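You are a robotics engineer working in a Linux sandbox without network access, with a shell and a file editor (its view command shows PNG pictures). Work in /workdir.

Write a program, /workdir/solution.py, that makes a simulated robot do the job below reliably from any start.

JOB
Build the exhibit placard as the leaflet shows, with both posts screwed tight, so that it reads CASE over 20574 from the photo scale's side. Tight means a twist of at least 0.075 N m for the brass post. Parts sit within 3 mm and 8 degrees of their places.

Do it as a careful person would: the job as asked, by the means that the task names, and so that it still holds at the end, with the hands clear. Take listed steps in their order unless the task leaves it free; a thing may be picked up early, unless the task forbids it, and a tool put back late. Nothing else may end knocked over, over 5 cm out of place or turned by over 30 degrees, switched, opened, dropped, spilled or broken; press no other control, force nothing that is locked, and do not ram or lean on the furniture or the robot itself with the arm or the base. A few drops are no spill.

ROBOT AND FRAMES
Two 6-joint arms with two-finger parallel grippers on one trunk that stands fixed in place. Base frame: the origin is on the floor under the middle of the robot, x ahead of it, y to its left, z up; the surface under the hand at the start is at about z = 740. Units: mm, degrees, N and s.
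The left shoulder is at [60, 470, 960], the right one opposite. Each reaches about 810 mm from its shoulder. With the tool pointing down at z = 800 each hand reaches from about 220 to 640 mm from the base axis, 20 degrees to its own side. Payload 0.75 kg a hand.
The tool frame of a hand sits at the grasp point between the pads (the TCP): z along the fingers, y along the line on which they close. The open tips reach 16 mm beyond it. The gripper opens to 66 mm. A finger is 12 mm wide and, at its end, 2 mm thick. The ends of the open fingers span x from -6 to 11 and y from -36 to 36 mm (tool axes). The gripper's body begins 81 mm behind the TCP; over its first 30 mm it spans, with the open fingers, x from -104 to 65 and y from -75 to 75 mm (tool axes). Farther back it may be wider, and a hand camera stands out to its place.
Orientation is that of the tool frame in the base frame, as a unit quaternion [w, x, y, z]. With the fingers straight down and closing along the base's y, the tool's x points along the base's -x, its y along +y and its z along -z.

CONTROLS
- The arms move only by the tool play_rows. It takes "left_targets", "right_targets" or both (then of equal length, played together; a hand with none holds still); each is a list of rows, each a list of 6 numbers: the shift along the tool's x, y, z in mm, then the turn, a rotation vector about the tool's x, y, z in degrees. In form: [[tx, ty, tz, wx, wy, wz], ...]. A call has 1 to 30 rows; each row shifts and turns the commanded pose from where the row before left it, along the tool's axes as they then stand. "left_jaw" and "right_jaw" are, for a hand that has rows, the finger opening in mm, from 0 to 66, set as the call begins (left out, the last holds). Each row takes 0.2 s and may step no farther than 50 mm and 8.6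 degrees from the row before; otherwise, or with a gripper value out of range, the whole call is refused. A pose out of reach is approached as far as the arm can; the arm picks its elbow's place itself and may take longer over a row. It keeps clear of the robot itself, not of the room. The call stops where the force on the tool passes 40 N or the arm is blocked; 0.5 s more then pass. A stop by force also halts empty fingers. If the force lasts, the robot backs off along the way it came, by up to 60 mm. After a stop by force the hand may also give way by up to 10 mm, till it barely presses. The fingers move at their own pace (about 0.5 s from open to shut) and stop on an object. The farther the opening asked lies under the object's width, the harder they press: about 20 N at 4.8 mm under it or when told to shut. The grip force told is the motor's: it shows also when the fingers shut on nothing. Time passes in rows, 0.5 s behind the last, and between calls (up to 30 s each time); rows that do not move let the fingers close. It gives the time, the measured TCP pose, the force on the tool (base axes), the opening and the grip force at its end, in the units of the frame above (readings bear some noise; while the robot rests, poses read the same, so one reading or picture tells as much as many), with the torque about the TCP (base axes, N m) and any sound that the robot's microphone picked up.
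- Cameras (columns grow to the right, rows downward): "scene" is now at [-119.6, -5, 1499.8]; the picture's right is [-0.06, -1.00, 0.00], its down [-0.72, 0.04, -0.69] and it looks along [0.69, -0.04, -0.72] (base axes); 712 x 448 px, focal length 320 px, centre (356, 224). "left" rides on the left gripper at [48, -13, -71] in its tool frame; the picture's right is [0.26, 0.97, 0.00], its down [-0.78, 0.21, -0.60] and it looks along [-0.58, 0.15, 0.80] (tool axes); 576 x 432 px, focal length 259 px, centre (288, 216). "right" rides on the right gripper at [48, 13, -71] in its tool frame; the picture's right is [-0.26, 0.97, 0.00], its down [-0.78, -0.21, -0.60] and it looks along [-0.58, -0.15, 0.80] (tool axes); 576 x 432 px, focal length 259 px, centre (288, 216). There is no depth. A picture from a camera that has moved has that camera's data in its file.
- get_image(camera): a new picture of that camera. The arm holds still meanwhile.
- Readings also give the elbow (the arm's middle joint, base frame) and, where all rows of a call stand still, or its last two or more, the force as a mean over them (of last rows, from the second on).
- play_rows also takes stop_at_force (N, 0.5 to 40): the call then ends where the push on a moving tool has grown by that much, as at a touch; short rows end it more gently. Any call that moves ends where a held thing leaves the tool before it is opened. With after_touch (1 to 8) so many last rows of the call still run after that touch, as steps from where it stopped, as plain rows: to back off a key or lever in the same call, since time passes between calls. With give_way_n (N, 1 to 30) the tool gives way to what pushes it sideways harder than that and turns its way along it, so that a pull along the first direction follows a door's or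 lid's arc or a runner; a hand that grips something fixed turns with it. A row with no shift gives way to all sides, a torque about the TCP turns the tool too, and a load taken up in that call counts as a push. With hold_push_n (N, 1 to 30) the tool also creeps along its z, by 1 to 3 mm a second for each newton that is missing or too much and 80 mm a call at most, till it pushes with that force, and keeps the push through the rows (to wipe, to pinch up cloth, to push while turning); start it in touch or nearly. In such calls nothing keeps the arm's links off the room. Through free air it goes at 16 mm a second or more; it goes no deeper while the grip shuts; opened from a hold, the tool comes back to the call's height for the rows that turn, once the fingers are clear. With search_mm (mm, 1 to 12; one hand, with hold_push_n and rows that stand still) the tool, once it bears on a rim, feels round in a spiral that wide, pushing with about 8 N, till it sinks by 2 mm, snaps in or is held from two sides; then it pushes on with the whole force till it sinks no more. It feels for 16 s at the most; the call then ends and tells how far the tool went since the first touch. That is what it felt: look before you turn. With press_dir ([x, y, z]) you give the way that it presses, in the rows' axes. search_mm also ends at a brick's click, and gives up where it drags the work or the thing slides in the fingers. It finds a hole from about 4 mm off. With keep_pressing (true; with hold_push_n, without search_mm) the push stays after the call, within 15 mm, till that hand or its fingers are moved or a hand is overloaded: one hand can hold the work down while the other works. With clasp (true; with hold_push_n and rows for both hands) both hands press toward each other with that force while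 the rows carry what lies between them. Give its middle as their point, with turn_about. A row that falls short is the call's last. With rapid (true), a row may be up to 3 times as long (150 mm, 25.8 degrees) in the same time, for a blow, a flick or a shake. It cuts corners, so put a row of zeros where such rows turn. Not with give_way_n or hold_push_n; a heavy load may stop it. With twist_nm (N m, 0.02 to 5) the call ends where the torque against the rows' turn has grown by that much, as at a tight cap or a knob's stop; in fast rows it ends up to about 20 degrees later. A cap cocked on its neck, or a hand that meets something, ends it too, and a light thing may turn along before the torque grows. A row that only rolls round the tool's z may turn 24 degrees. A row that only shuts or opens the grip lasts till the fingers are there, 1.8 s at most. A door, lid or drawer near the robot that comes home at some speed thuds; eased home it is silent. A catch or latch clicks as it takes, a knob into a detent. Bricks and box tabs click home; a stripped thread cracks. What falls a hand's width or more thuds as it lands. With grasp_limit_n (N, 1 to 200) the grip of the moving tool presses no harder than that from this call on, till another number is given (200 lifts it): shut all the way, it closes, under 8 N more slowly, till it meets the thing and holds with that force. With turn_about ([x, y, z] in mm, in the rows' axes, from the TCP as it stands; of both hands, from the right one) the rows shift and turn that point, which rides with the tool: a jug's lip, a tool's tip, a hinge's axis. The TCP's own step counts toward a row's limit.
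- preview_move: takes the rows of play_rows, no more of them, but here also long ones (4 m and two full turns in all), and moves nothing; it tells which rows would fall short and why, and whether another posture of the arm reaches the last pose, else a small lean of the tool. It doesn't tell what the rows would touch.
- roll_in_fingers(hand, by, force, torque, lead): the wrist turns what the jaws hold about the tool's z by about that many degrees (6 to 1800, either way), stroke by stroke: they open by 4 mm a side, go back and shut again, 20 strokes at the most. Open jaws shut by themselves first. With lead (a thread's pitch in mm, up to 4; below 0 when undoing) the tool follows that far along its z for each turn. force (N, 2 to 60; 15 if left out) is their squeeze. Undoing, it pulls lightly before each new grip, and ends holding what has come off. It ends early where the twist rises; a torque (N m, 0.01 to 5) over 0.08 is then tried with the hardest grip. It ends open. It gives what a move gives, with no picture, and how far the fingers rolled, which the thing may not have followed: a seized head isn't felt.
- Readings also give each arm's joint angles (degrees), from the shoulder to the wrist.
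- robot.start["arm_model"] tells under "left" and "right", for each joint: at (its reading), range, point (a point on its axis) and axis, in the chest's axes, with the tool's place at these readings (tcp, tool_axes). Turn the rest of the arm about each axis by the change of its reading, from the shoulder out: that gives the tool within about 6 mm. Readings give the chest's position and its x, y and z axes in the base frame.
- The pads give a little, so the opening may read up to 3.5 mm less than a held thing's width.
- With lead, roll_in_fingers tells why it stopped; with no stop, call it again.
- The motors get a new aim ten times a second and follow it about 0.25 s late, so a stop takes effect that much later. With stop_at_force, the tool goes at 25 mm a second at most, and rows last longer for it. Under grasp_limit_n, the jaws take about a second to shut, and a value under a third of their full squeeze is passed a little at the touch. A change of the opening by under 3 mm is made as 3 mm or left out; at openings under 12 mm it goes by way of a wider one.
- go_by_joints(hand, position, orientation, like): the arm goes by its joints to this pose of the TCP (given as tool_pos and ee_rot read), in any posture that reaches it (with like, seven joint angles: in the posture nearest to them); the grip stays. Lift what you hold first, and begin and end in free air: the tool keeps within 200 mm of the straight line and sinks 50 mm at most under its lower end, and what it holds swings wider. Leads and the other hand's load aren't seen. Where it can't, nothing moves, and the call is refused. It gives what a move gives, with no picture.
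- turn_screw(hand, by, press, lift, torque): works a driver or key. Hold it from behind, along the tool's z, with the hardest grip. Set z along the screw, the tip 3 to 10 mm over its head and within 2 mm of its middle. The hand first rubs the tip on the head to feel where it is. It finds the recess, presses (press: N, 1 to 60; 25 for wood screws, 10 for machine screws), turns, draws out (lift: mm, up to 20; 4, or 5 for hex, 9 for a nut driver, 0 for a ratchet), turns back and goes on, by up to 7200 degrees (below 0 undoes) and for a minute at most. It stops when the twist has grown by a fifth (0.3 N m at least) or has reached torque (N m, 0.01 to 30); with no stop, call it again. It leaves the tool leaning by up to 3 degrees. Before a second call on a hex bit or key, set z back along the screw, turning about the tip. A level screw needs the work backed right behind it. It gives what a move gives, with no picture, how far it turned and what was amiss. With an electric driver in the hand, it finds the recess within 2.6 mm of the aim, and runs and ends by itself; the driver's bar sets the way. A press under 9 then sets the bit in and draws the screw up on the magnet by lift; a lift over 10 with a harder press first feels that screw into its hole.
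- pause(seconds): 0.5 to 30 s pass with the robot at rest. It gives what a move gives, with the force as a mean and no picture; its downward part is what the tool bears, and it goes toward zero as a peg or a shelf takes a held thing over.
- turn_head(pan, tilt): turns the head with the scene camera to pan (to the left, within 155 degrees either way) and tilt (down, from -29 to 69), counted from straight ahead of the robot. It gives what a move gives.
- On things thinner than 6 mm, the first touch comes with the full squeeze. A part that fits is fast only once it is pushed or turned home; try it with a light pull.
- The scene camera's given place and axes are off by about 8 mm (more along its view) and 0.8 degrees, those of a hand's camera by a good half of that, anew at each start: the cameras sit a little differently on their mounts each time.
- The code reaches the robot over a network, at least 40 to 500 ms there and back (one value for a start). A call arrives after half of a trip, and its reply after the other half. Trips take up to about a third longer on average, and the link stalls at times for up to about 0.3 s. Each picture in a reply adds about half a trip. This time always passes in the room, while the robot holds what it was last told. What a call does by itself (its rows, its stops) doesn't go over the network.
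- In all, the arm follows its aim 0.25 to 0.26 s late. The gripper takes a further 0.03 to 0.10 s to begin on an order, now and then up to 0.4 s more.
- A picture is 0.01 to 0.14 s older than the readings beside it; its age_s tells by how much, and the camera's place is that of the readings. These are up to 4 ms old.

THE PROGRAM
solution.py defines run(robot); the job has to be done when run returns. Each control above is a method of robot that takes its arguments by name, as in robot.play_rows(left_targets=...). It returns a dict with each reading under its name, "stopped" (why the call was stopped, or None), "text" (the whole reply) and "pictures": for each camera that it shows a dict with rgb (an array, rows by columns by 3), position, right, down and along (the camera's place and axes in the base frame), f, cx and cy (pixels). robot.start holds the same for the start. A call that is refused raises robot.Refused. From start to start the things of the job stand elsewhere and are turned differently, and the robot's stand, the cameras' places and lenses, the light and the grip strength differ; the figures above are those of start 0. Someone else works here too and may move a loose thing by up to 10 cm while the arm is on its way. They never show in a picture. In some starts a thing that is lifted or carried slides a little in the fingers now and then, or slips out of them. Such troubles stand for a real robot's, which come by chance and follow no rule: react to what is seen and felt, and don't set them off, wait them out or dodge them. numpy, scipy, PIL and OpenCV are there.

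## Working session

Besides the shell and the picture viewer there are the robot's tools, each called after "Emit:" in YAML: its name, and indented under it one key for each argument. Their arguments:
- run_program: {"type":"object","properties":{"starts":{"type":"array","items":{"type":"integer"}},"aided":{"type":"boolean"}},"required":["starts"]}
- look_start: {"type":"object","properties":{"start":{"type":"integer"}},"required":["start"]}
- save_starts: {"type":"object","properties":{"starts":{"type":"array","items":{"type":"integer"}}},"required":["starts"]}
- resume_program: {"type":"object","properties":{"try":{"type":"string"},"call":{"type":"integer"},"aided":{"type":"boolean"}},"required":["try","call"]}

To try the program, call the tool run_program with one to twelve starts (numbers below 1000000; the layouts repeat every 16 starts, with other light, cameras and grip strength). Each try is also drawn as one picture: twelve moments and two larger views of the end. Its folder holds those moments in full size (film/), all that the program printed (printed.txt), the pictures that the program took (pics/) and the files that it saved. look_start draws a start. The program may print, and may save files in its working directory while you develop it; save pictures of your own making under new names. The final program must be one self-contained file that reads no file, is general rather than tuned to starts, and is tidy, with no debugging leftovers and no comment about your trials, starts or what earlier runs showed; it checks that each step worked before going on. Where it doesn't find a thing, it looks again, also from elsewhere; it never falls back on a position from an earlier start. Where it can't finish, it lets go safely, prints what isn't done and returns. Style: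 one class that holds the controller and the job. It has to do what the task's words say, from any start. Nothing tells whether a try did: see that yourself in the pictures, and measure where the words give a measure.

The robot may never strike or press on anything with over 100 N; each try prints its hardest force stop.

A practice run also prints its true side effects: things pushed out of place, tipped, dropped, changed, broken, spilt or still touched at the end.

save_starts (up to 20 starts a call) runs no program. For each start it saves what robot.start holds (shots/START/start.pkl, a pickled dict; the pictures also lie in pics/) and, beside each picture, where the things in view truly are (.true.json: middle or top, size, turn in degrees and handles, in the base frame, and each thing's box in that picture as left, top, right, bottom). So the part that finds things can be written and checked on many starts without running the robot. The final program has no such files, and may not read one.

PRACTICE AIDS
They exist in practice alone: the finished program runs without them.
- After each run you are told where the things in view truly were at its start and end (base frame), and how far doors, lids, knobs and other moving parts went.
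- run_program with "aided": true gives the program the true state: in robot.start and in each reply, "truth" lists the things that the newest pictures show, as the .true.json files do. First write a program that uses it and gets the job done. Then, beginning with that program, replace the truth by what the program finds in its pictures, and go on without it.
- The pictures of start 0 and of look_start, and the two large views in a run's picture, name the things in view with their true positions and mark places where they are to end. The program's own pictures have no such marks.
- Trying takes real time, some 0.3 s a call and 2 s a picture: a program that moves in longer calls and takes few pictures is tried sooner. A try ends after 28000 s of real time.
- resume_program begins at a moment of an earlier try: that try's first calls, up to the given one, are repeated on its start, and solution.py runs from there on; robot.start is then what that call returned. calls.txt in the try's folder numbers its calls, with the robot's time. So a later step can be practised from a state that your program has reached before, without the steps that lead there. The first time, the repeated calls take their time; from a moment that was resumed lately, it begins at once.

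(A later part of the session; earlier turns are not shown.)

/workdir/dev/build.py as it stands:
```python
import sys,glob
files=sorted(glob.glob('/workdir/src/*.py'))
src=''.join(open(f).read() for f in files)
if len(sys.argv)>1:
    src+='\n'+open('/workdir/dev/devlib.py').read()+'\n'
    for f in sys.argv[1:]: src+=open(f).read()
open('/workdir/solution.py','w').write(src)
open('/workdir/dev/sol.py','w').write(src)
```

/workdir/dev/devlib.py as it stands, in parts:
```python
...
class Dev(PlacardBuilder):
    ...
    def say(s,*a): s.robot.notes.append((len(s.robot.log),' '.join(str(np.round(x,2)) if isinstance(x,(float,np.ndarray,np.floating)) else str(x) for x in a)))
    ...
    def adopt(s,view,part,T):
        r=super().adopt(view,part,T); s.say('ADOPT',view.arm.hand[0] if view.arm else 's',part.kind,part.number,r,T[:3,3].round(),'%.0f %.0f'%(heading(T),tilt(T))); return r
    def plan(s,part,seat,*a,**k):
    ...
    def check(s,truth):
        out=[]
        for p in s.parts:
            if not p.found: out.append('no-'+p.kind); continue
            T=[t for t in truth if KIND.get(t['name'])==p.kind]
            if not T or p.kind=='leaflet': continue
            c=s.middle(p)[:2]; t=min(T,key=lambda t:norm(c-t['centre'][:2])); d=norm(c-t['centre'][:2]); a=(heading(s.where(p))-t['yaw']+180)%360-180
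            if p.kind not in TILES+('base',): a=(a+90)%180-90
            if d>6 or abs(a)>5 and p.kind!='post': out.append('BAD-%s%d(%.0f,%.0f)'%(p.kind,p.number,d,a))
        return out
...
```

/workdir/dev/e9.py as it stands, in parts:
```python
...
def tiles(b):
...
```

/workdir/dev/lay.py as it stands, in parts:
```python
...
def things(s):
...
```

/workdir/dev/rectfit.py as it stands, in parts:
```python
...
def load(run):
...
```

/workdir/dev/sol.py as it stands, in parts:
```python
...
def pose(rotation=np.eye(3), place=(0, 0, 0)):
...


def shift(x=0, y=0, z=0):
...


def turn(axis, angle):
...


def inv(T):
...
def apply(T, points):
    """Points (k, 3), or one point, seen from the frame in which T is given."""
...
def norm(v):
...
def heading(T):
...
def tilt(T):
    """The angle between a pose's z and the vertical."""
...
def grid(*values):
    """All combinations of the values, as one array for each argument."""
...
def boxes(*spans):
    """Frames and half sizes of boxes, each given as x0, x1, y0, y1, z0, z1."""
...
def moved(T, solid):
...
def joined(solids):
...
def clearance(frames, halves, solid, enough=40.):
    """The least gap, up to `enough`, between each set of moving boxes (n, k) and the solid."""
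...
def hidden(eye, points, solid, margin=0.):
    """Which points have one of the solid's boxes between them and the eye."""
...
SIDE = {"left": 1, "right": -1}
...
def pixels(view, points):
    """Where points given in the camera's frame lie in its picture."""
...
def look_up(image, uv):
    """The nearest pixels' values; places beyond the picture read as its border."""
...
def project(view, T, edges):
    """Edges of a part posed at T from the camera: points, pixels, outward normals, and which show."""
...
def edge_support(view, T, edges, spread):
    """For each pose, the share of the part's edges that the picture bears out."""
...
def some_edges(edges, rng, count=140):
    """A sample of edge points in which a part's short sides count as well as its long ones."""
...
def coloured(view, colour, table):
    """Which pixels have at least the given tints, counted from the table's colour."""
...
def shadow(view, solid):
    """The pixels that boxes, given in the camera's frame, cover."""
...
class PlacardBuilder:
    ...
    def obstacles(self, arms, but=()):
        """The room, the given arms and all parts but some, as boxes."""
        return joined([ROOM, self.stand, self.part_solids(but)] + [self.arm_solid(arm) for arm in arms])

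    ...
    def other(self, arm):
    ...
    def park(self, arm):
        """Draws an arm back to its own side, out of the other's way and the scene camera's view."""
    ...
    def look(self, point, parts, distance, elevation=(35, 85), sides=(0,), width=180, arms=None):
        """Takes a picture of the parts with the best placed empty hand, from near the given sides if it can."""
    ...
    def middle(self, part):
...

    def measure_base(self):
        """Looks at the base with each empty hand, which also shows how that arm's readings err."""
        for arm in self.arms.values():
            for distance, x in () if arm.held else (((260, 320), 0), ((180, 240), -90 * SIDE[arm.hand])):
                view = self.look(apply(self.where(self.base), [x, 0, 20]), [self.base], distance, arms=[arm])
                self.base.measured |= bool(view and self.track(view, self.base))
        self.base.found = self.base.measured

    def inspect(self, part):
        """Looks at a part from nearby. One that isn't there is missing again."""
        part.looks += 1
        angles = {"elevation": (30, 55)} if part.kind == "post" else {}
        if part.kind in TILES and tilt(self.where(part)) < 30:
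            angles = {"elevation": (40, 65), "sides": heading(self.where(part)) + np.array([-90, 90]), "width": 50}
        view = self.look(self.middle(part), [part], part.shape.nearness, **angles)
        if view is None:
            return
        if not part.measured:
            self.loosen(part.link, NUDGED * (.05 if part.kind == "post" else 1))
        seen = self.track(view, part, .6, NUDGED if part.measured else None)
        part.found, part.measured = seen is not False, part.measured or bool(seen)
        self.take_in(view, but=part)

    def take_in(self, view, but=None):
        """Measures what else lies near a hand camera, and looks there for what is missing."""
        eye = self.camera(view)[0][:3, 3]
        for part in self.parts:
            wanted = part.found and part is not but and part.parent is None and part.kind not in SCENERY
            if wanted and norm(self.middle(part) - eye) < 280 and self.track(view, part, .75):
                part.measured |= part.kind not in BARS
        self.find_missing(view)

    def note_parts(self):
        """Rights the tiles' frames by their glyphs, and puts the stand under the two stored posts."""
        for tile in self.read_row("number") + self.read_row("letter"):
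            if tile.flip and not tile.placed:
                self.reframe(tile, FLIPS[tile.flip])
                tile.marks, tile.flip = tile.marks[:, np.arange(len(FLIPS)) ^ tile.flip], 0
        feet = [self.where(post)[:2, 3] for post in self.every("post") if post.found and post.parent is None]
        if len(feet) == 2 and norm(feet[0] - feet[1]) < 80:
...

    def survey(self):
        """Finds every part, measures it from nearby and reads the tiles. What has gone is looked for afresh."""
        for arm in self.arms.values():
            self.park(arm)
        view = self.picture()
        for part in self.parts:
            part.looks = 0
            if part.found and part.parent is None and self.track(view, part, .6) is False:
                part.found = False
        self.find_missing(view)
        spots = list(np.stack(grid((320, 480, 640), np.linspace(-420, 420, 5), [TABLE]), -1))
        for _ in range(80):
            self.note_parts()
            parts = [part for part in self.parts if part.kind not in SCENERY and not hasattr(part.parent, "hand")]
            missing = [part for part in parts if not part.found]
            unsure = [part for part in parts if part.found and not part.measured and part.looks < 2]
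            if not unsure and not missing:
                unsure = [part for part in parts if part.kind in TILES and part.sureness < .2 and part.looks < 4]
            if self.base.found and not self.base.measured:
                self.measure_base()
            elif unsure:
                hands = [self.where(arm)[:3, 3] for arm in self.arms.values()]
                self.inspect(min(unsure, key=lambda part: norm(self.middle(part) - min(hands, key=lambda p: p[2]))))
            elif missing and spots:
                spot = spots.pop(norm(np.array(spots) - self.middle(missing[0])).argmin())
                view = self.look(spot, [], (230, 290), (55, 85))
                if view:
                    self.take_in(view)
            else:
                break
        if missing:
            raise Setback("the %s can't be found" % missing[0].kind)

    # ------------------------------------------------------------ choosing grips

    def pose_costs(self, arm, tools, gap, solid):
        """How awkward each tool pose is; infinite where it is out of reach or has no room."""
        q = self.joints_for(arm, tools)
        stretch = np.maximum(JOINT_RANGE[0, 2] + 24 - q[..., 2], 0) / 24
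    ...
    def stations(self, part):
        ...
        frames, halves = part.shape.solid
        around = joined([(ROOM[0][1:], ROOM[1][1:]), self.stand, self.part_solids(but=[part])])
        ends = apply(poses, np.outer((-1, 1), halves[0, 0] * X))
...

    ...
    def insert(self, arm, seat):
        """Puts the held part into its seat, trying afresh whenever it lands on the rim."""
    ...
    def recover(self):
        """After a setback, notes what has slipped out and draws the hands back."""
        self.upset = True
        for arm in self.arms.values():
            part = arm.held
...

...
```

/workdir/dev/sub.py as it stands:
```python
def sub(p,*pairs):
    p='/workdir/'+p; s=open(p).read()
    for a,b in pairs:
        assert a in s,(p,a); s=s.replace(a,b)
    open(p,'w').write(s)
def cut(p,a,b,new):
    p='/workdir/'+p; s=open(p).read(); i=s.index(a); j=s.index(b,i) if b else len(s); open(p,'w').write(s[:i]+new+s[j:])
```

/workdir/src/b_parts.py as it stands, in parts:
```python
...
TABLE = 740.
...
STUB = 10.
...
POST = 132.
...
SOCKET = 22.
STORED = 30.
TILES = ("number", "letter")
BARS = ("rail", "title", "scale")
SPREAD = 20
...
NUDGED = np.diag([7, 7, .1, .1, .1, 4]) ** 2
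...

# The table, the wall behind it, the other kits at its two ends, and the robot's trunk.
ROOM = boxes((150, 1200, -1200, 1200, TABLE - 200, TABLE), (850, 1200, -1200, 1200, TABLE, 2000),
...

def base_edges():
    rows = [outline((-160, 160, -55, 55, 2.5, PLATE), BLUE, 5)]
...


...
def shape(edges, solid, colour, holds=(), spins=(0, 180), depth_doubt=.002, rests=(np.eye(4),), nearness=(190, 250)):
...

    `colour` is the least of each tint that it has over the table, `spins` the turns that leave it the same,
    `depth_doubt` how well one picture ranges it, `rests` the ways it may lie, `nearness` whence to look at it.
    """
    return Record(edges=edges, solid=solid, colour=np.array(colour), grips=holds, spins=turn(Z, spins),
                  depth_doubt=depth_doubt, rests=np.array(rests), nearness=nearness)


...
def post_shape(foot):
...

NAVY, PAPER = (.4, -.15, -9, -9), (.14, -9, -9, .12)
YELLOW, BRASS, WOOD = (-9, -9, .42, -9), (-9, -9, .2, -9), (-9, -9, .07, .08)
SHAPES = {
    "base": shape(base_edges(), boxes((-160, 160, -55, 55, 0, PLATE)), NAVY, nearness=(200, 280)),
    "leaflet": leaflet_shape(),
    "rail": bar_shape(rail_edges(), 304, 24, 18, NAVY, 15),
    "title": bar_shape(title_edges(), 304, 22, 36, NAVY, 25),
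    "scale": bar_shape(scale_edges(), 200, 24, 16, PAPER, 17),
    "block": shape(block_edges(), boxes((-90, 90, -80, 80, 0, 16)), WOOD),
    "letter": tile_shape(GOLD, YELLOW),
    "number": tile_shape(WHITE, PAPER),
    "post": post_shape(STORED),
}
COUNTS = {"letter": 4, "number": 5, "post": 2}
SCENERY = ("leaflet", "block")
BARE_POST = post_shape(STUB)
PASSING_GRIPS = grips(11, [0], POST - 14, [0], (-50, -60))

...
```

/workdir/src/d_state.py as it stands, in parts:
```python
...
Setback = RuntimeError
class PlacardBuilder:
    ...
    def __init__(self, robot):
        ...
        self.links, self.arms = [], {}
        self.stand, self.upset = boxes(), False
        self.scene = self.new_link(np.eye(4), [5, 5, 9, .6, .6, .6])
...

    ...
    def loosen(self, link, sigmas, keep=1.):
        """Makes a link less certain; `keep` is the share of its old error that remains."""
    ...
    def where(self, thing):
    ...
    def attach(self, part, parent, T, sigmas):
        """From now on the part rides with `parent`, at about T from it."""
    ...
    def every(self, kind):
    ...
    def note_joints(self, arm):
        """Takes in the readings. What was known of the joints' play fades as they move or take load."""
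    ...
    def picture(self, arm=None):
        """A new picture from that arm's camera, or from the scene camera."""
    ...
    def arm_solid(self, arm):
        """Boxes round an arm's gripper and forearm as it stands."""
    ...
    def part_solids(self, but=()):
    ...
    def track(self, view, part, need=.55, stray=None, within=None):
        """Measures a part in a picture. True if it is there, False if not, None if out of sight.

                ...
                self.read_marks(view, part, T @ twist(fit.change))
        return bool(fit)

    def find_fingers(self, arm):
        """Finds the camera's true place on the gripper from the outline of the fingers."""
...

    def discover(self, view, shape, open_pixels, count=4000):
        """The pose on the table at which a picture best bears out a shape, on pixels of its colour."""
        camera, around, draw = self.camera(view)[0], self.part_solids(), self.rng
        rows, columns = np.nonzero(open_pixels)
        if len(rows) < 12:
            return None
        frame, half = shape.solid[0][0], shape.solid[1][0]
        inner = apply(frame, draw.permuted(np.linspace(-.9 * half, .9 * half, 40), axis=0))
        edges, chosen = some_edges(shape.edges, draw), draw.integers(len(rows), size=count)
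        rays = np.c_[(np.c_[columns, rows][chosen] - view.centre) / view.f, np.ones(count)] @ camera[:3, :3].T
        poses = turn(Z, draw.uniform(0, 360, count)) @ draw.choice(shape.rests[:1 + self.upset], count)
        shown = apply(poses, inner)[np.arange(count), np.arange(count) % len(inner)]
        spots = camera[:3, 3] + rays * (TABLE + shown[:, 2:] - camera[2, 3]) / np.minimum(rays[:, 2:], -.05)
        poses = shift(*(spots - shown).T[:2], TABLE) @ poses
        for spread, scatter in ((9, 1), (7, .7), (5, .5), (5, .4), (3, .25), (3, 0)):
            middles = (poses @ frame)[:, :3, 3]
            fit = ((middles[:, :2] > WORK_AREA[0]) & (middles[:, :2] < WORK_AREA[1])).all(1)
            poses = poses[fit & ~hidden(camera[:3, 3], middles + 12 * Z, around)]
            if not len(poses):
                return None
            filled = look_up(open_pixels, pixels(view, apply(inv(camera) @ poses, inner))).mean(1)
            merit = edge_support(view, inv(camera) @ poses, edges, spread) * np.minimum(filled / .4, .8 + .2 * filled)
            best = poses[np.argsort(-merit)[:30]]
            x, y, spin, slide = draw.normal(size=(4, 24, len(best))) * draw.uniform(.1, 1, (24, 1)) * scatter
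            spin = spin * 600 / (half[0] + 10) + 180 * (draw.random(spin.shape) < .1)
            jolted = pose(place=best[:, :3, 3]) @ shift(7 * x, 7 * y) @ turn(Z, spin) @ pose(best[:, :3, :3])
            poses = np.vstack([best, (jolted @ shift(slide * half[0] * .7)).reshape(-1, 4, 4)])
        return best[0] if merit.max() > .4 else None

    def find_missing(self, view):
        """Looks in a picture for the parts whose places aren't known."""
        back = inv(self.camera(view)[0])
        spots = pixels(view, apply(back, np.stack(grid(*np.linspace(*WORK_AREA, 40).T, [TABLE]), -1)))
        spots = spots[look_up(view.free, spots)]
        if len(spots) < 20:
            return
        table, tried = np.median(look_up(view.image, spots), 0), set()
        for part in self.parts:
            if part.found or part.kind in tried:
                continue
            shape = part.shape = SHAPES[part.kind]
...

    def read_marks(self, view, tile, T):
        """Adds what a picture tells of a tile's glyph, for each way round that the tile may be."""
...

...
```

View /workdir/v/a.png

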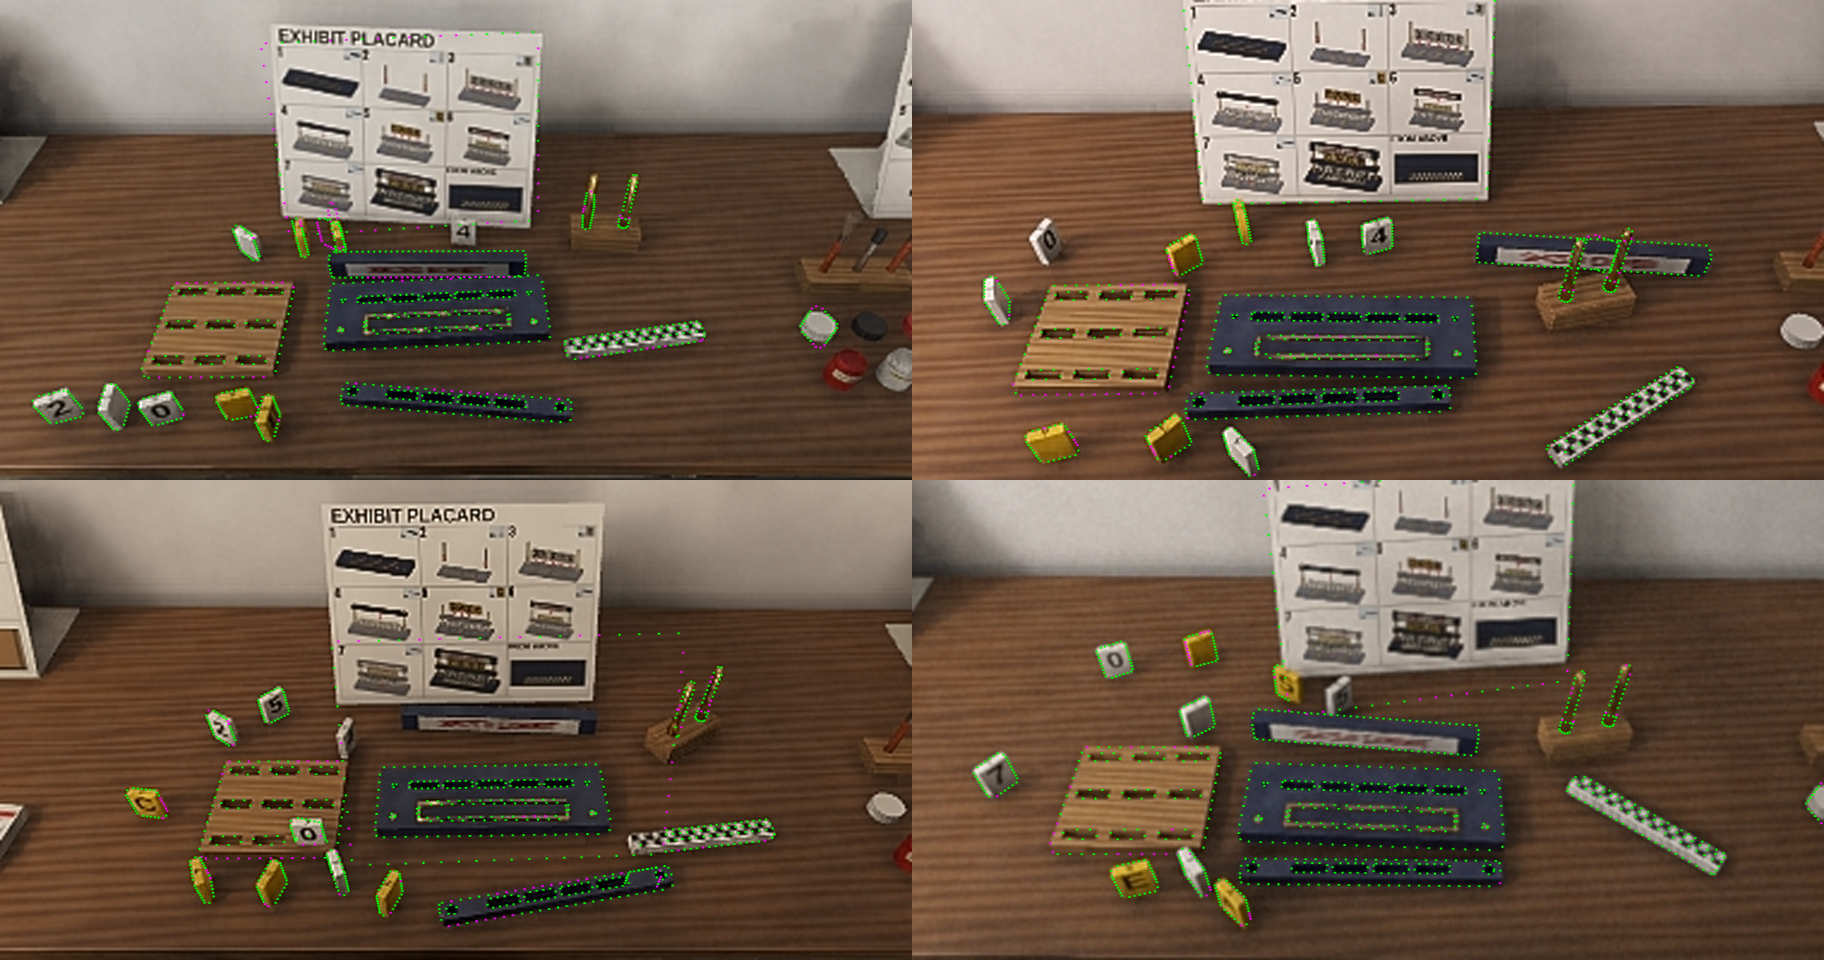

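```bash
cd /workdir && cat > /tmp/ed4.py <<'E'
import sys; sys.path.insert(0,'/workdir/dev')
from sub import *
cut('src/b_parts.py','# The table, the wall','def base_edges','''# The other kits at the table's two ends; with them the table, the wall behind it and the robot's trunk.
KITS = boxes((150, 1200, 680, 1200, TABLE, TABLE + 80), (335, 455, 565, 680, TABLE, TABLE + 22),
             (660, 1200, 600, 1200, TABLE, TABLE + 270), (150, 1200, -1200, -600, TABLE, TABLE + 50),
             (335, 480, -600, -480, TABLE, TABLE + 50), (515, 1200, -1200, -480, TABLE, TABLE + 160))
ROOM = joined([KITS, boxes((150, 1200, -1200, 1200, 0, TABLE), (850, 1200, -1200, 1200, TABLE, 2000),
                           (-200, 140, -560, 560, 0, 910), (-200, 40, -100, 100, 910, 1600))])
WORK_AREA = np.array([[215, -560], [790, 570]])


''')
sub('src/b_parts.py',('''`colour` is the least of each tint that it has over the table, `spins` the turns that leave it the same,
    `depth_doubt` how well one picture ranges it, `rests` the ways it may lie, `nearness` whence to look at it.''',
'''`colour` is the least of each tint that it has over the table, and the share of it that has them.
    `spins` are the turns that leave it the same, `rests` the ways it may lie; `depth_doubt` tells how well
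    one picture ranges it, and `nearness` how far off to look at it.'''),
("colour=np.array(colour), grips","colour=np.array(colour[:4]), fill=colour[4], grips"),
('''NAVY, PAPER = (.4, -.15, -9, -9), (.14, -9, -9, .12)
YELLOW, BRASS, WOOD = (-9, -9, .42, -9), (-9, -9, .2, -9), (-9, -9, .07, .08)
''','''def pair_shape(post):
    """Two stored posts side by side."""
    sides = [shift(x) for x in (-PAIR, PAIR)]
    edges = np.vstack([np.c_[apply(side, post.edges[:, :3]), post.edges[:, 3:]] for side in sides])
    solid = joined(moved(side, (post.solid[0][:1], post.solid[1][:1])) for side in sides)
    return shape(edges, solid, BRASS, rests=post.rests)


NAVY, LABELLED = (.4, -.15, -9, -9, .7), (.2, -9, -9, -9, .7)
PAPER, CHEQUERED = (.14, -9, -9, .12, .7), (.14, -9, -9, .12, .5)
YELLOW, BRASS, WOOD = (-9, -9, .42, -9, .75), (-9, -9, .2, -9, .6), (-9, -9, .07, .08, .6)
'''),("22, 36, NAVY","22, 36, LABELLED"),("24, 16, PAPER","24, 16, CHEQUERED"),
('''    "post": post_shape(STORED),
}''','}'),('''    "letter": tile_shape''','''    "post": post_shape(STORED),
    "letter": tile_shape'''),("BARE_POST = post_shape(STUB)\n",'BARE_POST, POST_PAIR = post_shape(STUB), pair_shape(SHAPES["post"])\n'),("STORED = 30.\n","STORED = 30.\nPAIR = 30.\n"))
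cut('src/d_state.py','    def discover','    def read_marks','''    def discover(self, view, shape, open_pixels, count=4000):
        """The pose on the table at which a picture best bears out a shape, on pixels of its colour."""
        camera, draw = self.camera(view)[0], self.rng
        rows, columns = np.nonzero(open_pixels)
        if len(rows) < 12:
            return None
        standing = joined(moved(self.where(part), part.shape.solid) for part in self.parts
                          if part.found and part.parent is None and part.kind != "block")
        frames, halves = shape.solid
        boxed = np.arange(40) % len(frames)
        inner = frames[boxed] @ shift(*(draw.permuted(np.linspace([-.85] * 3, .85, 40), axis=0) * halves[boxed]).T)
        inner, edges, chosen = inner[:, :3, 3], some_edges(shape.edges, draw), draw.integers(len(rows), size=count)
        rays = np.c_[(np.c_[columns, rows][chosen] - view.centre) / view.f, np.ones(count)] @ camera[:3, :3].T
        poses = turn(Z, draw.uniform(0, 360, count)) @ draw.choice(shape.rests[:1 + self.upset], count)
        shown = apply(poses, inner)[np.arange(count), np.arange(count) % len(inner)]
        spots = camera[:3, 3] + rays * (TABLE + shown[:, 2:] - camera[2, 3]) / np.minimum(rays[:, 2:], -.05)
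        poses, length = shift(*(spots - shown).T[:2], TABLE) @ poses, abs(inner[:, 0]).max()
        for spread, scatter in ((9, 1), (7, .7), (5, .5), (5, .4), (3, .25), (3, 0)):
            poses = poses[((poses[:, :2, 3] > WORK_AREA[0]) & (poses[:, :2, 3] < WORK_AREA[1])).all(1)]
            poses = poses[clearance(poses[:, None] @ frames, halves, standing, 0.) > -6]
            poses = poses[~hidden(camera[:3, 3], apply(poses, inner.mean(0)) + 12 * Z, joined([standing, KITS]))]
            if not len(poses):
                return None
            filled = look_up(open_pixels, pixels(view, apply(inv(camera) @ poses, inner))).mean(1)
            merit = (edge_support(view, inv(camera) @ poses, edges, spread)
                     * np.minimum(filled / shape.fill, .8 + .2 * filled))
            best = poses[np.argsort(-merit)[:30]]
            x, y, spin, slide = draw.normal(size=(4, 24, len(best))) * draw.uniform(.1, 1, (24, 1)) * scatter
            spin = spin * 600 / (length + 10) + 180 * (draw.random(spin.shape) < .1)
            jolted = pose(place=best[:, :3, 3]) @ shift(7 * x, 7 * y) @ turn(Z, spin) @ pose(best[:, :3, :3])
            poses = np.vstack([best, (jolted @ shift(slide * length * .7)).reshape(-1, 4, 4)])
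        self.merit = merit.max(), filled[merit.argmax()]
        return best[0] if merit.max() > .4 else None

    def find_missing(self, view):
        """Looks in a picture for the parts whose places aren't known."""
        back = inv(self.camera(view)[0])
        spots = pixels(view, apply(back, np.stack(grid(*np.linspace(*WORK_AREA, 40).T, [TABLE]), -1)))
        spots = spots[look_up(view.free, spots)]
        for kind in SHAPES if len(spots) > 20 else ():
            table, shape = np.median(look_up(view.image, spots), 0), SHAPES[kind]
            alike = [moved(self.where(other), other.shape.solid) for other in self.parts
                     if other.found and other.shape.edges[0, 12] == shape.edges[0, 12]]
            taken = joined(alike + [self.arm_solid(arm) for arm in self.arms.values() if arm is not view.arm])
            missing, open_pixels = [part for part in self.every(kind) if not part.found], None
            for _ in range(len(missing) + 2):
                if not missing or view.arm and kind in SCENERY:
                    break
                if open_pixels is None:
                    open_pixels = coloured(view, shape.colour, table) & view.free & ~shadow(view, moved(back, taken))
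                shape, sides = (POST_PAIR, (-PAIR, PAIR)) if kind == "post" and missing[1:] else (SHAPES[kind], [0])
                T = self.discover(view, shape, open_pixels)
                if T is None:
                    break
                for part, x in zip(missing, sides):
                    self.adopt(view, part, T @ shift(x))
                missing = [part for part in missing if not part.found]
                open_pixels &= ~shadow(view, moved(back @ T, shape.solid))

    def adopt(self, view, part, T):
        """Takes a discovered pose as a part's, if the part's edges fit there."""
        block = self.every("block")[0]
        if part.kind in TILES and block.found and (abs(apply(inv(self.where(block)), T[:3, 3])[:2]) < (85, 75)).all():
            ray = self.camera(view)[0][:3, 3] - T[:3, 3]
            T = shift(*ray * (7 if tilt(T) < 30 else 16) / ray[2]) @ T
        up, lean = T[2, :3] ** 2, 2 if part.kind == "post" else .1
        height = .2 if T[2, 3] < TABLE + 6.5 else 1.5
        part.shape, part.measured, part.marks, part.looks = SHAPES[part.kind], False, 0, 0
        self.attach(part, None, T, np.r_[30 + (height - 30) * up, lean + (15 - lean) * up])
        part.found = bool(self.track(view, part, .7 if view.arm else .62,
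                                     within=np.diag(np.r_[4 - 2 * up, 1 + 3 * up] ** 2)))

''')
sub('src/d_state.py',("self.stand, self.upset = boxes(), False","self.stand, self.unseen, self.upset = boxes(), boxes(), False"),
("        return bool(fit)\n\n    def find_fingers","            part.measured |= bool(view.arm and within is None and fit.share > .72 and fit.count > .3 * len(part.shape.edges))\n        return bool(fit)\n\n    def find_fingers"))
sub('src/f_travel.py',("[ROOM, self.stand, self.part_solids(but)]","[ROOM, self.stand, self.unseen, self.part_solids(but)]"))
sub('src/g_plan.py',("(ROOM[0][1:], ROOM[1][1:])","KITS"))
cut('src/f_u_survey.py','    def measure_base','    def note_parts','''    def measure_base(self):
        """Looks at the base with each empty hand, which also shows how that arm's readings err."""
        seen = False
        for arm in self.arms.values():
            for distance, x in () if arm.held else (((280, 340), 0), ((240, 280), -90 * SIDE[arm.hand])):
                view = self.look(apply(self.where(self.base), [x, 0, 20]), [self.base], distance, (50, 85), arms=[arm])
                seen |= bool(view and self.track(view, self.base))
        self.base.found = self.base.measured = seen

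    def inspect(self, part):
        """Looks at a part from nearby. One that isn't there is missing again."""
        part.looks += 1
        angles = {"elevation": (35, 60)} if part.kind == "post" else {}
        if part.kind in TILES and tilt(self.where(part)) < 30:
            angles = {"elevation": (40, 65), "sides": heading(self.where(part)) + np.array([-90, 90]), "width": 50}
        view = self.look(self.middle(part), [part], part.shape.nearness, **angles)
        if view is None:
            return
        if not part.measured:
            self.loosen(part.link, NUDGED * (.05 if part.kind == "post" else 1))
        part.found = self.track(view, part, .6, NUDGED if part.measured else None) is not False
        self.take_in(view, but=part)

    def take_in(self, view, but=None):
        """Measures what else lies near a hand camera, and looks there for what is missing."""
        eye = self.camera(view)[0][:3, 3]
        for part in self.parts:
            wanted = part.found and part is not but and part.parent is None and part.kind not in SCENERY
            if wanted and norm(self.middle(part) - eye) < 300 and (part.measured or part.kind != "scale"):
                self.track(view, part, .75)
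        self.find_missing(view)

''')
cut('src/f_u_survey.py','    def survey','','''    def survey(self):
        """Finds every part, measures it from nearby and reads the tiles. What has gone is looked for afresh."""
        for arm in self.arms.values():
            self.park(arm)
        view = self.picture()
        for part in self.parts:
            part.looks = 0
            if part.found and part.parent is None and self.track(view, part, .6) is False:
                part.found = False
        self.find_missing(view)
        spots = list(np.stack(grid((320, 480, 640), np.linspace(-420, 420, 5), [TABLE]), -1))
        for _ in range(80):
            self.note_parts()
            parts = [part for part in self.parts if part.kind not in SCENERY and not hasattr(part.parent, "hand")]
            missing = [part for part in parts if not part.found]
            unsure = [part for part in parts if part.found and not part.measured and part.looks < 3]
            # The hands stay above whatever may stand where it isn't yet known to.
            height = max([POST + 6 if part.kind == "post" else 52 for part in missing + unsure], default=0)
            self.unseen = boxes((*WORK_AREA.T.ravel(), TABLE - 1, TABLE + height))
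            if not unsure and not missing:
                unsure = [part for part in parts if part.kind in TILES and part.sureness < .2 and part.looks < 5]
            if self.base.found and not self.base.measured:
                self.measure_base()
            elif unsure:
                hand = min([self.where(arm)[:3, 3] for arm in self.arms.values()], key=lambda place: place[2])
                self.inspect(min(unsure, key=lambda part: (part.kind != "post", norm(self.middle(part) - hand))))
            elif missing and spots:
                spot = spots.pop(norm(np.array(spots) - self.middle(missing[0])).argmin())
                view = self.look(spot, [], (230, 290), (55, 85))
                if view:
                    self.take_in(view)
            else:
                break
        self.unseen = boxes()
        if missing:
            raise Setback("the %s can't be found" % missing[0].kind)

''')
sub('src/j_steps.py',("        self.upset = True\n","        self.upset, self.unseen = True, boxes()\n"))
sub('dev/devlib.py',("r=super().adopt(view,part,T); s.say('ADOPT',view.arm.hand[0] if view.arm else 's',part.kind,part.number,r,T[:3,3].round(),'%.0f %.0f'%(heading(T),tilt(T))); return r","super().adopt(view,part,T); s.say('ADOPT',view.arm.hand[0] if view.arm else 's',part.kind,part.number,part.found,T[:3,3].round(),'%.0f %.0f'%(heading(T),tilt(T)),'merit %.2f fill %.2f'%s.merit,'share %.2f'%(s.lastfit.share if s.lastfit else 0))"),
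("        out=[]\n","        out=[]; B=[t for t in truth if t['name']=='placard base']; W=shift(*B[0]['centre'][:2],740)@turn(Z,B[0]['yaw'])@inv(s.where(s.base)) if B and s.base.found else np.eye(4)\n"),
("c=s.middle(p)[:2]; t=min","c=apply(W,s.middle(p))[:2]; t=min"),("if p.kind not in TILES+('base',): a=","if p.kind not in TILES+('base',) or not p.measured: a="),("if d>6 or abs(a)>5 and p.kind!='post'","if d>(6 if p.measured else 16) or abs(a)>(5 if p.measured else 30) and p.kind!='post'"))
E
python3 /tmp/ed4.py && cat > dev/disc2.py <<'E'
# scene discovery on the parked pictures of runs
import sys,pickle,time,json,glob; sys.path.insert(0,'/workdir/dev')
from sol import *
from lay import things
class Fake:
    Refused=Exception
    def __init__(s,st,r): s.start=st; s.r=r
    def get_image(s,camera): return s.r
ims=[]; V='-v' in sys.argv
for d in [a for a in sys.argv[1:] if a[0]!='-']:
  for seed in range(1 if V else 2):
    st,log=pickle.load(open(f'/workdir/runs/{d}/log.pkl','rb')); n=[i for i,c in enumerate(log) if c[1].get('camera')=='scene'][0]
    b=Dev(Fake(st,log[n][2])); b.rng=np.random.default_rng(seed); b.reading=log[n-1][2]
    for a in b.arms.values(): b.note_joints(a)
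    t0=time.process_time(); v=b.picture(); b.find_missing(v)
    print(d,b.check(things(int(d.split('start')[1])%16)),'cpu %.1f'%(time.process_time()-t0),' '.join('%s%s%s/%s'%(w[2][0],'' if w[4]=='True' else '!',w[-5][1:],w[-1][1:]) for w in [l.split() for _,l in b.robot.notes if l.startswith('ADOPT')]))
    if V:
        im=cv2.resize(log[n][2]['pictures']['scene']['rgb'][110:290,160:540,::-1],None,fx=2.4,fy=2.4,interpolation=cv2.INTER_CUBIC); C=inv(b.camera(v)[0])
        for p in b.parts:
            if p.found:
                _,uv,_,sh=project(v,C@b.where(p),p.shape.edges)
                for u in (uv[sh][::3]-[160,110]+.5)*2.4-.5: cv2.circle(im,tuple(np.round(u*8).astype(int).tolist()),4,(0,255,0),-1,cv2.LINE_AA,3)
        ims.append(im)
if V: ims+=[0*ims[0]]*(len(ims)%2); cv2.imwrite('/workdir/v/a.png',np.vstack([np.hstack(ims[i:i+2]) for i in range(0,len(ims),2)]))
E
python3 dev/build.py dev/none.py; python3 dev/disc2.py 019_start1 019_start2 019_start9 019_start11
```

```text
019_start1 ['BAD-number16(646,15)'] cpu 4.1 b.73/.97 l.69/.00 r.85/.90 t.75/.74 s.78/.92 b.66/.84 p.76/.94 p.76/.86 l.94/.93 l.86/.91 l.87/.99 l.77/.93 n.90/.98 n.92/.93 n.90/.98 n.92/.00 n.45/.70
019_start1 ['no-letter'] cpu 4.3 b.71/.97 l.74/.00 r.87/.90 t.74/.75 s.79/.90 b.67/.83 p.75/.86 p.75/.94 l.94/.93 l.86/.92 l.88/.99 l!.81/.55 n.91/.98 n.92/.93 n.92/.00 n.91/.98 n.72/.99
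019_start2 [] cpu 4.3 b.81/.98 l.75/.72 r.82/.99 t.82/.98 s.84/.99 b.68/.72 p.76/.91 p.76/.88 l.96/.84 l.91/.63 l.95/.81 l.88/.00 n.91/.00 n.95/.97 n.91/.90 n.90/.00 n.80/.90
019_start2 ['no-base', 'no-leaflet', 'BAD-rail2(128,-3)'] cpu 5.2 b!.56/.54 b!.44/.57 l!.55/.47 r.58/.73 t.87/.98 s!.49/.41 s.83/.99 b.68/.73 p.74/.89 p.74/.89 l.96/.91 l.94/.76 l.92/.00 l.95/.82 n.94/.97 n.90/.00 n.92/.99 n.92/.90 n.78/.89
019_start9 ['BAD-number16(341,-66)'] cpu 4.0 b.75/.98 l.81/.00 r.86/.83 t.88/.98 s.80/.96 b.64/.74 p.76/.80 p.76/.86 l.94/.94 l.95/.80 l.95/.91 l.94/.92 n.91/.89 n.91/.00 n.87/.98 n.87/.00 n.63/.70
019_start9 [] cpu 3.9 b.64/.98 l.84/.00 r.86/.83 t.89/.98 s.79/.96 b.64/.74 p.78/.87 p.78/.81 l.96/.93 l.95/.91 l.94/.92 l.94/.82 n.91/.86 n.92/.00 n.88/.00 n.86/.98 n.81/.73
019_start11 [] cpu 4.2 b.74/.00 l.59/.75 r.86/.00 t.81/.00 s.75/.99 b.65/.84 p.75/.87 p.75/.87 l.95/.86 l.95/.80 l.94/.00 l.91/.00 n.93/.00 n.90/.96 n.90/.97 n.81/.94 n.79/.94
019_start11 ['BAD-letter10(1,-51)'] cpu 4.1 b.74/.00 l.61/.75 r.85/.00 t.90/.00 s.77/.99 b.68/.83 p.73/.87 p.73/.86 l.95/.79 l.95/.00 l.95/.86 l.91/.99 n.93/.94 n.93/.00 n.89/.97 n.80/.95 n.82/.94
```

```bash
cd /workdir && cat > /tmp/ed5.py <<'E'
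import sys; sys.path.insert(0,'/workdir/dev')
from sub import *
cut('src/d_state.py','    def discover','    def find_missing','''    def discover(self, view, shape, open_pixels, count=16000):
        """The pose on the table at which a picture best bears out a shape, on pixels of its colour."""
        camera, draw = self.camera(view)[0], self.rng
        standing = joined(moved(self.where(part), part.shape.solid) for part in self.parts
                          if part.found and part.parent is None and part.kind != "block")
        frames, halves = shape.solid
        boxed = np.arange(40) % len(frames)
        inner = frames[boxed] @ shift(*(draw.permuted(np.linspace([-.85] * 3, .85, 40), axis=0) * halves[boxed]).T)
        inner, edges, length = inner[:, :3, 3], some_edges(shape.edges, draw), abs(inner[:, 0, 3]).max()

        def colour_merit(poses):
            filled = look_up(open_pixels, pixels(view, apply(inv(camera) @ poses, inner))).mean(1)
            filled *= ((poses[:, :2, 3] > WORK_AREA[0]) & (poses[:, :2, 3] < WORK_AREA[1])).all(1)
            k = filled > .2
            filled[k] *= ((clearance(poses[k, None] @ frames, halves, standing, 0.) > -6)
                          & ~hidden(camera[:3, 3], apply(poses[k], inner.mean(0)) + 12 * Z, joined([standing, KITS])))
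            return np.minimum(filled / shape.fill, .8 + .2 * filled)

        chosen = draw.choice(np.argwhere(open_pixels), count)[:, ::-1]
        rays = np.c_[(chosen - view.centre) / view.f, np.ones(count)] @ camera[:3, :3].T
        poses = turn(Z, draw.uniform(0, 360, count)) @ draw.choice(shape.rests[:1 + self.upset], count)
        shown = (poses @ shift(*draw.choice(inner, count).T))[:, :3, 3]
        spots = camera[:3, 3] + rays * (TABLE + shown[:, 2:] - camera[2, 3]) / np.minimum(rays[:, 2:], -.05)
        poses = shift(*(spots - shown).T[:2], TABLE) @ poses
        poses = poses[colour_merit(poses) > .45][:2500, None]
        if not len(poses):
            return None
        for spread, scatter, kept in ((9, 1, 100), (7, 1, 50), (7, .7, 30), (5, .5, 16), (5, .4, 8), (3, .25, 4), (3, 0, 1)):
            flat = poses.reshape(-1, 4, 4)
            merit = (edge_support(view, inv(camera) @ flat, edges, spread) * colour_merit(flat)).reshape(len(poses), -1)
            best = poses[np.arange(len(poses)), merit.argmax(1)][np.argsort(-merit.max(1))[:kept], None]
            size = (len(best), max(12, 400 // kept))
            x, y, spin, slide = draw.normal(size=(4, *size)) * draw.uniform(.1, 1, size) * scatter
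            spin = spin * 600 / (length + 10) + 180 * (draw.random(size) < .15)
            jolted = pose(place=best[..., :3, 3]) @ shift(7 * x, 7 * y) @ turn(Z, spin) @ pose(best[..., :3, :3])
            poses = np.concatenate([best, jolted @ shift(slide * length * .7)], 1)
        self.merit = merit.max(), 0
        return best[0, 0] if merit.max() > .45 else None

''')
sub('src/d_state.py',("T = self.discover(view, shape, open_pixels)\n","T = self.discover(view, shape, open_pixels) if open_pixels.sum() > 12 else None\n"))
E
python3 /tmp/ed5.py; python3 dev/build.py dev/none.py; sed -i 's/range(1 if V else 2)/range(1 if V else 3)/' dev/disc2.py; python3 dev/disc2.py 019_start1 019_start2 & python3 dev/disc2.py 019_start9 019_start11 > /tmp/o2; wait; cat /tmp/o2
```

```text
019_start1 ['no-letter'] cpu 4.6 b.73/.97 l.79/.00 r.87/.90 t.73/.68 s.75/.91 b.66/.83 p.76/.94 p.76/.86 l.95/.97 l.87/.91 l.86/.96 l!.78/.60 n.92/.92 n.91/.82 n.92/.00 n.90/.98 n.74/.00
019_start1 ['no-letter'] cpu 4.6 b.70/.97 l.77/.00 r.87/.90 t.70/.68 s.77/.91 b.67/.83 p.78/.94 p.78/.87 l.94/.96 l.86/.84 l.86/.91 l!.80/.57 n.92/.00 n.92/.93 n.91/.84 n.89/.96 n.73/.98
019_start1 ['no-letter'] cpu 4.5 b.72/.97 l.80/.00 r.87/.90 t.75/.68 s.77/.90 b.67/.82 p.75/.87 p.75/.94 l.94/.93 l.84/.89 l.88/.96 l!.79/.55 n.92/.94 n.91/.00 n.91/.82 n.91/.98 n.70/.00
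019_start2 [] cpu 4.7 b.81/.98 l.62/.75 r.89/.99 t.78/.99 s.83/.99 b.70/.72 p.74/.91 p.74/.91 l.96/.91 l.95/.76 l.93/.82 l.92/.00 n.95/.97 n.93/.00 n.92/.90 n.89/.00 n.80/.90
019_start2 [] cpu 4.7 b.76/.98 l.74/.73 r.89/.99 t.82/.99 s.83/.99 b.74/.73 p.74/.91 p.74/.92 l.95/.88 l.94/.76 l.94/.82 l.92/.00 n.93/.97 n.93/.00 n.91/.90 n.90/.00 n.79/.90
019_start2 [] cpu 4.8 b.76/.98 l.72/.72 r.89/.99 t.88/.98 s.84/.99 b.71/.72 p.73/.89 p.73/.88 l.95/.89 l.95/.74 l.96/.82 l.91/.00 n.94/.97 n.93/.00 n.91/.90 n.91/.00 n.77/.90
019_start9 [] cpu 4.3 b.75/.98 l.81/.00 r.88/.83 t.87/.98 s.80/.96 b.64/.74 p.79/.87 p.79/.82 l.95/.94 l.95/.90 l.95/.73 l.94/.92 n.91/.83 n.90/.00 n.87/.98 n.87/.00 n.84/.78
019_start9 [] cpu 4.3 b.73/.98 l.76/.00 r.87/.84 t.73/.99 s.78/.95 b.62/.75 p.78/.86 p.78/.79 l.95/.77 l.95/.93 l.95/.91 l.94/.97 n.91/.00 n.90/.89 n.90/.98 n.87/.00 n.81/.72
019_start9 [] cpu 4.3 b.71/.98 l.83/.00 r.88/.83 t.90/.98 s.79/.96 b.62/.76 p.75/.87 p.75/.82 l.94/.81 l.95/.94 l.95/.90 l.94/.93 n.92/.82 n.91/.00 n.88/.99 n.87/.00 n.84/.73
019_start11 ['no-leaflet'] cpu 5.0 b.77/.00 l!.56/.57 r.83/.00 t.91/.00 s.72/.99 b.65/.85 p.74/.87 p.74/.89 l.95/.82 l.94/.00 l.93/.67 l.92/.00 n.91/.00 n.91/.00 n.92/.91 n.81/.94 n.80/.95
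019_start11 ['no-leaflet'] cpu 5.0 b.75/.00 l!.60/.57 r.85/.00 t.91/.00 s.74/.99 b.64/.84 p.75/.84 p.75/.87 l.95/.82 l.95/.68 l.95/.00 l.91/.00 n.93/.00 n.90/.00 n.90/.94 n.79/.94 n.78/.92
019_start11 [] cpu 4.9 b.76/.00 l.65/.74 r.87/.00 t.91/.00 s.80/.99 b.67/.85 p.75/.87 p.75/.85 l.95/.79 l.94/.68 l.94/.00 l.91/.00 n.91/.00 n.90/.99 n.91/.91 n.82/.94 n.79/.94
```

```bash
cd /workdir && sed -i 's/.7 if view.arm else .62/.7 if view.arm else .5/' src/d_state.py && sed -i 's/self.track(view, part, .6) is False/self.track(view, part, .5) is False/' src/f_u_survey.py && python3 dev/build.py dev/none.py && python3 dev/disc2.py -v 019_start11 019_start1 019_start2 019_start9 | cut -c1-60
```

```text
019_start11 ['BAD-letter10(2,-51)', 'BAD-number16(89,-66)'] 
019_start1 ['BAD-letter11(15,40)', 'BAD-number16(113,11)'] c
019_start2 [] cpu 4.7 b.81/.98 l.62/.75 r.89/.99 t.78/.99 s.
019_start9 [] cpu 4.3 b.75/.98 l.81/.00 r.88/.83 t.87/.98 s.
```

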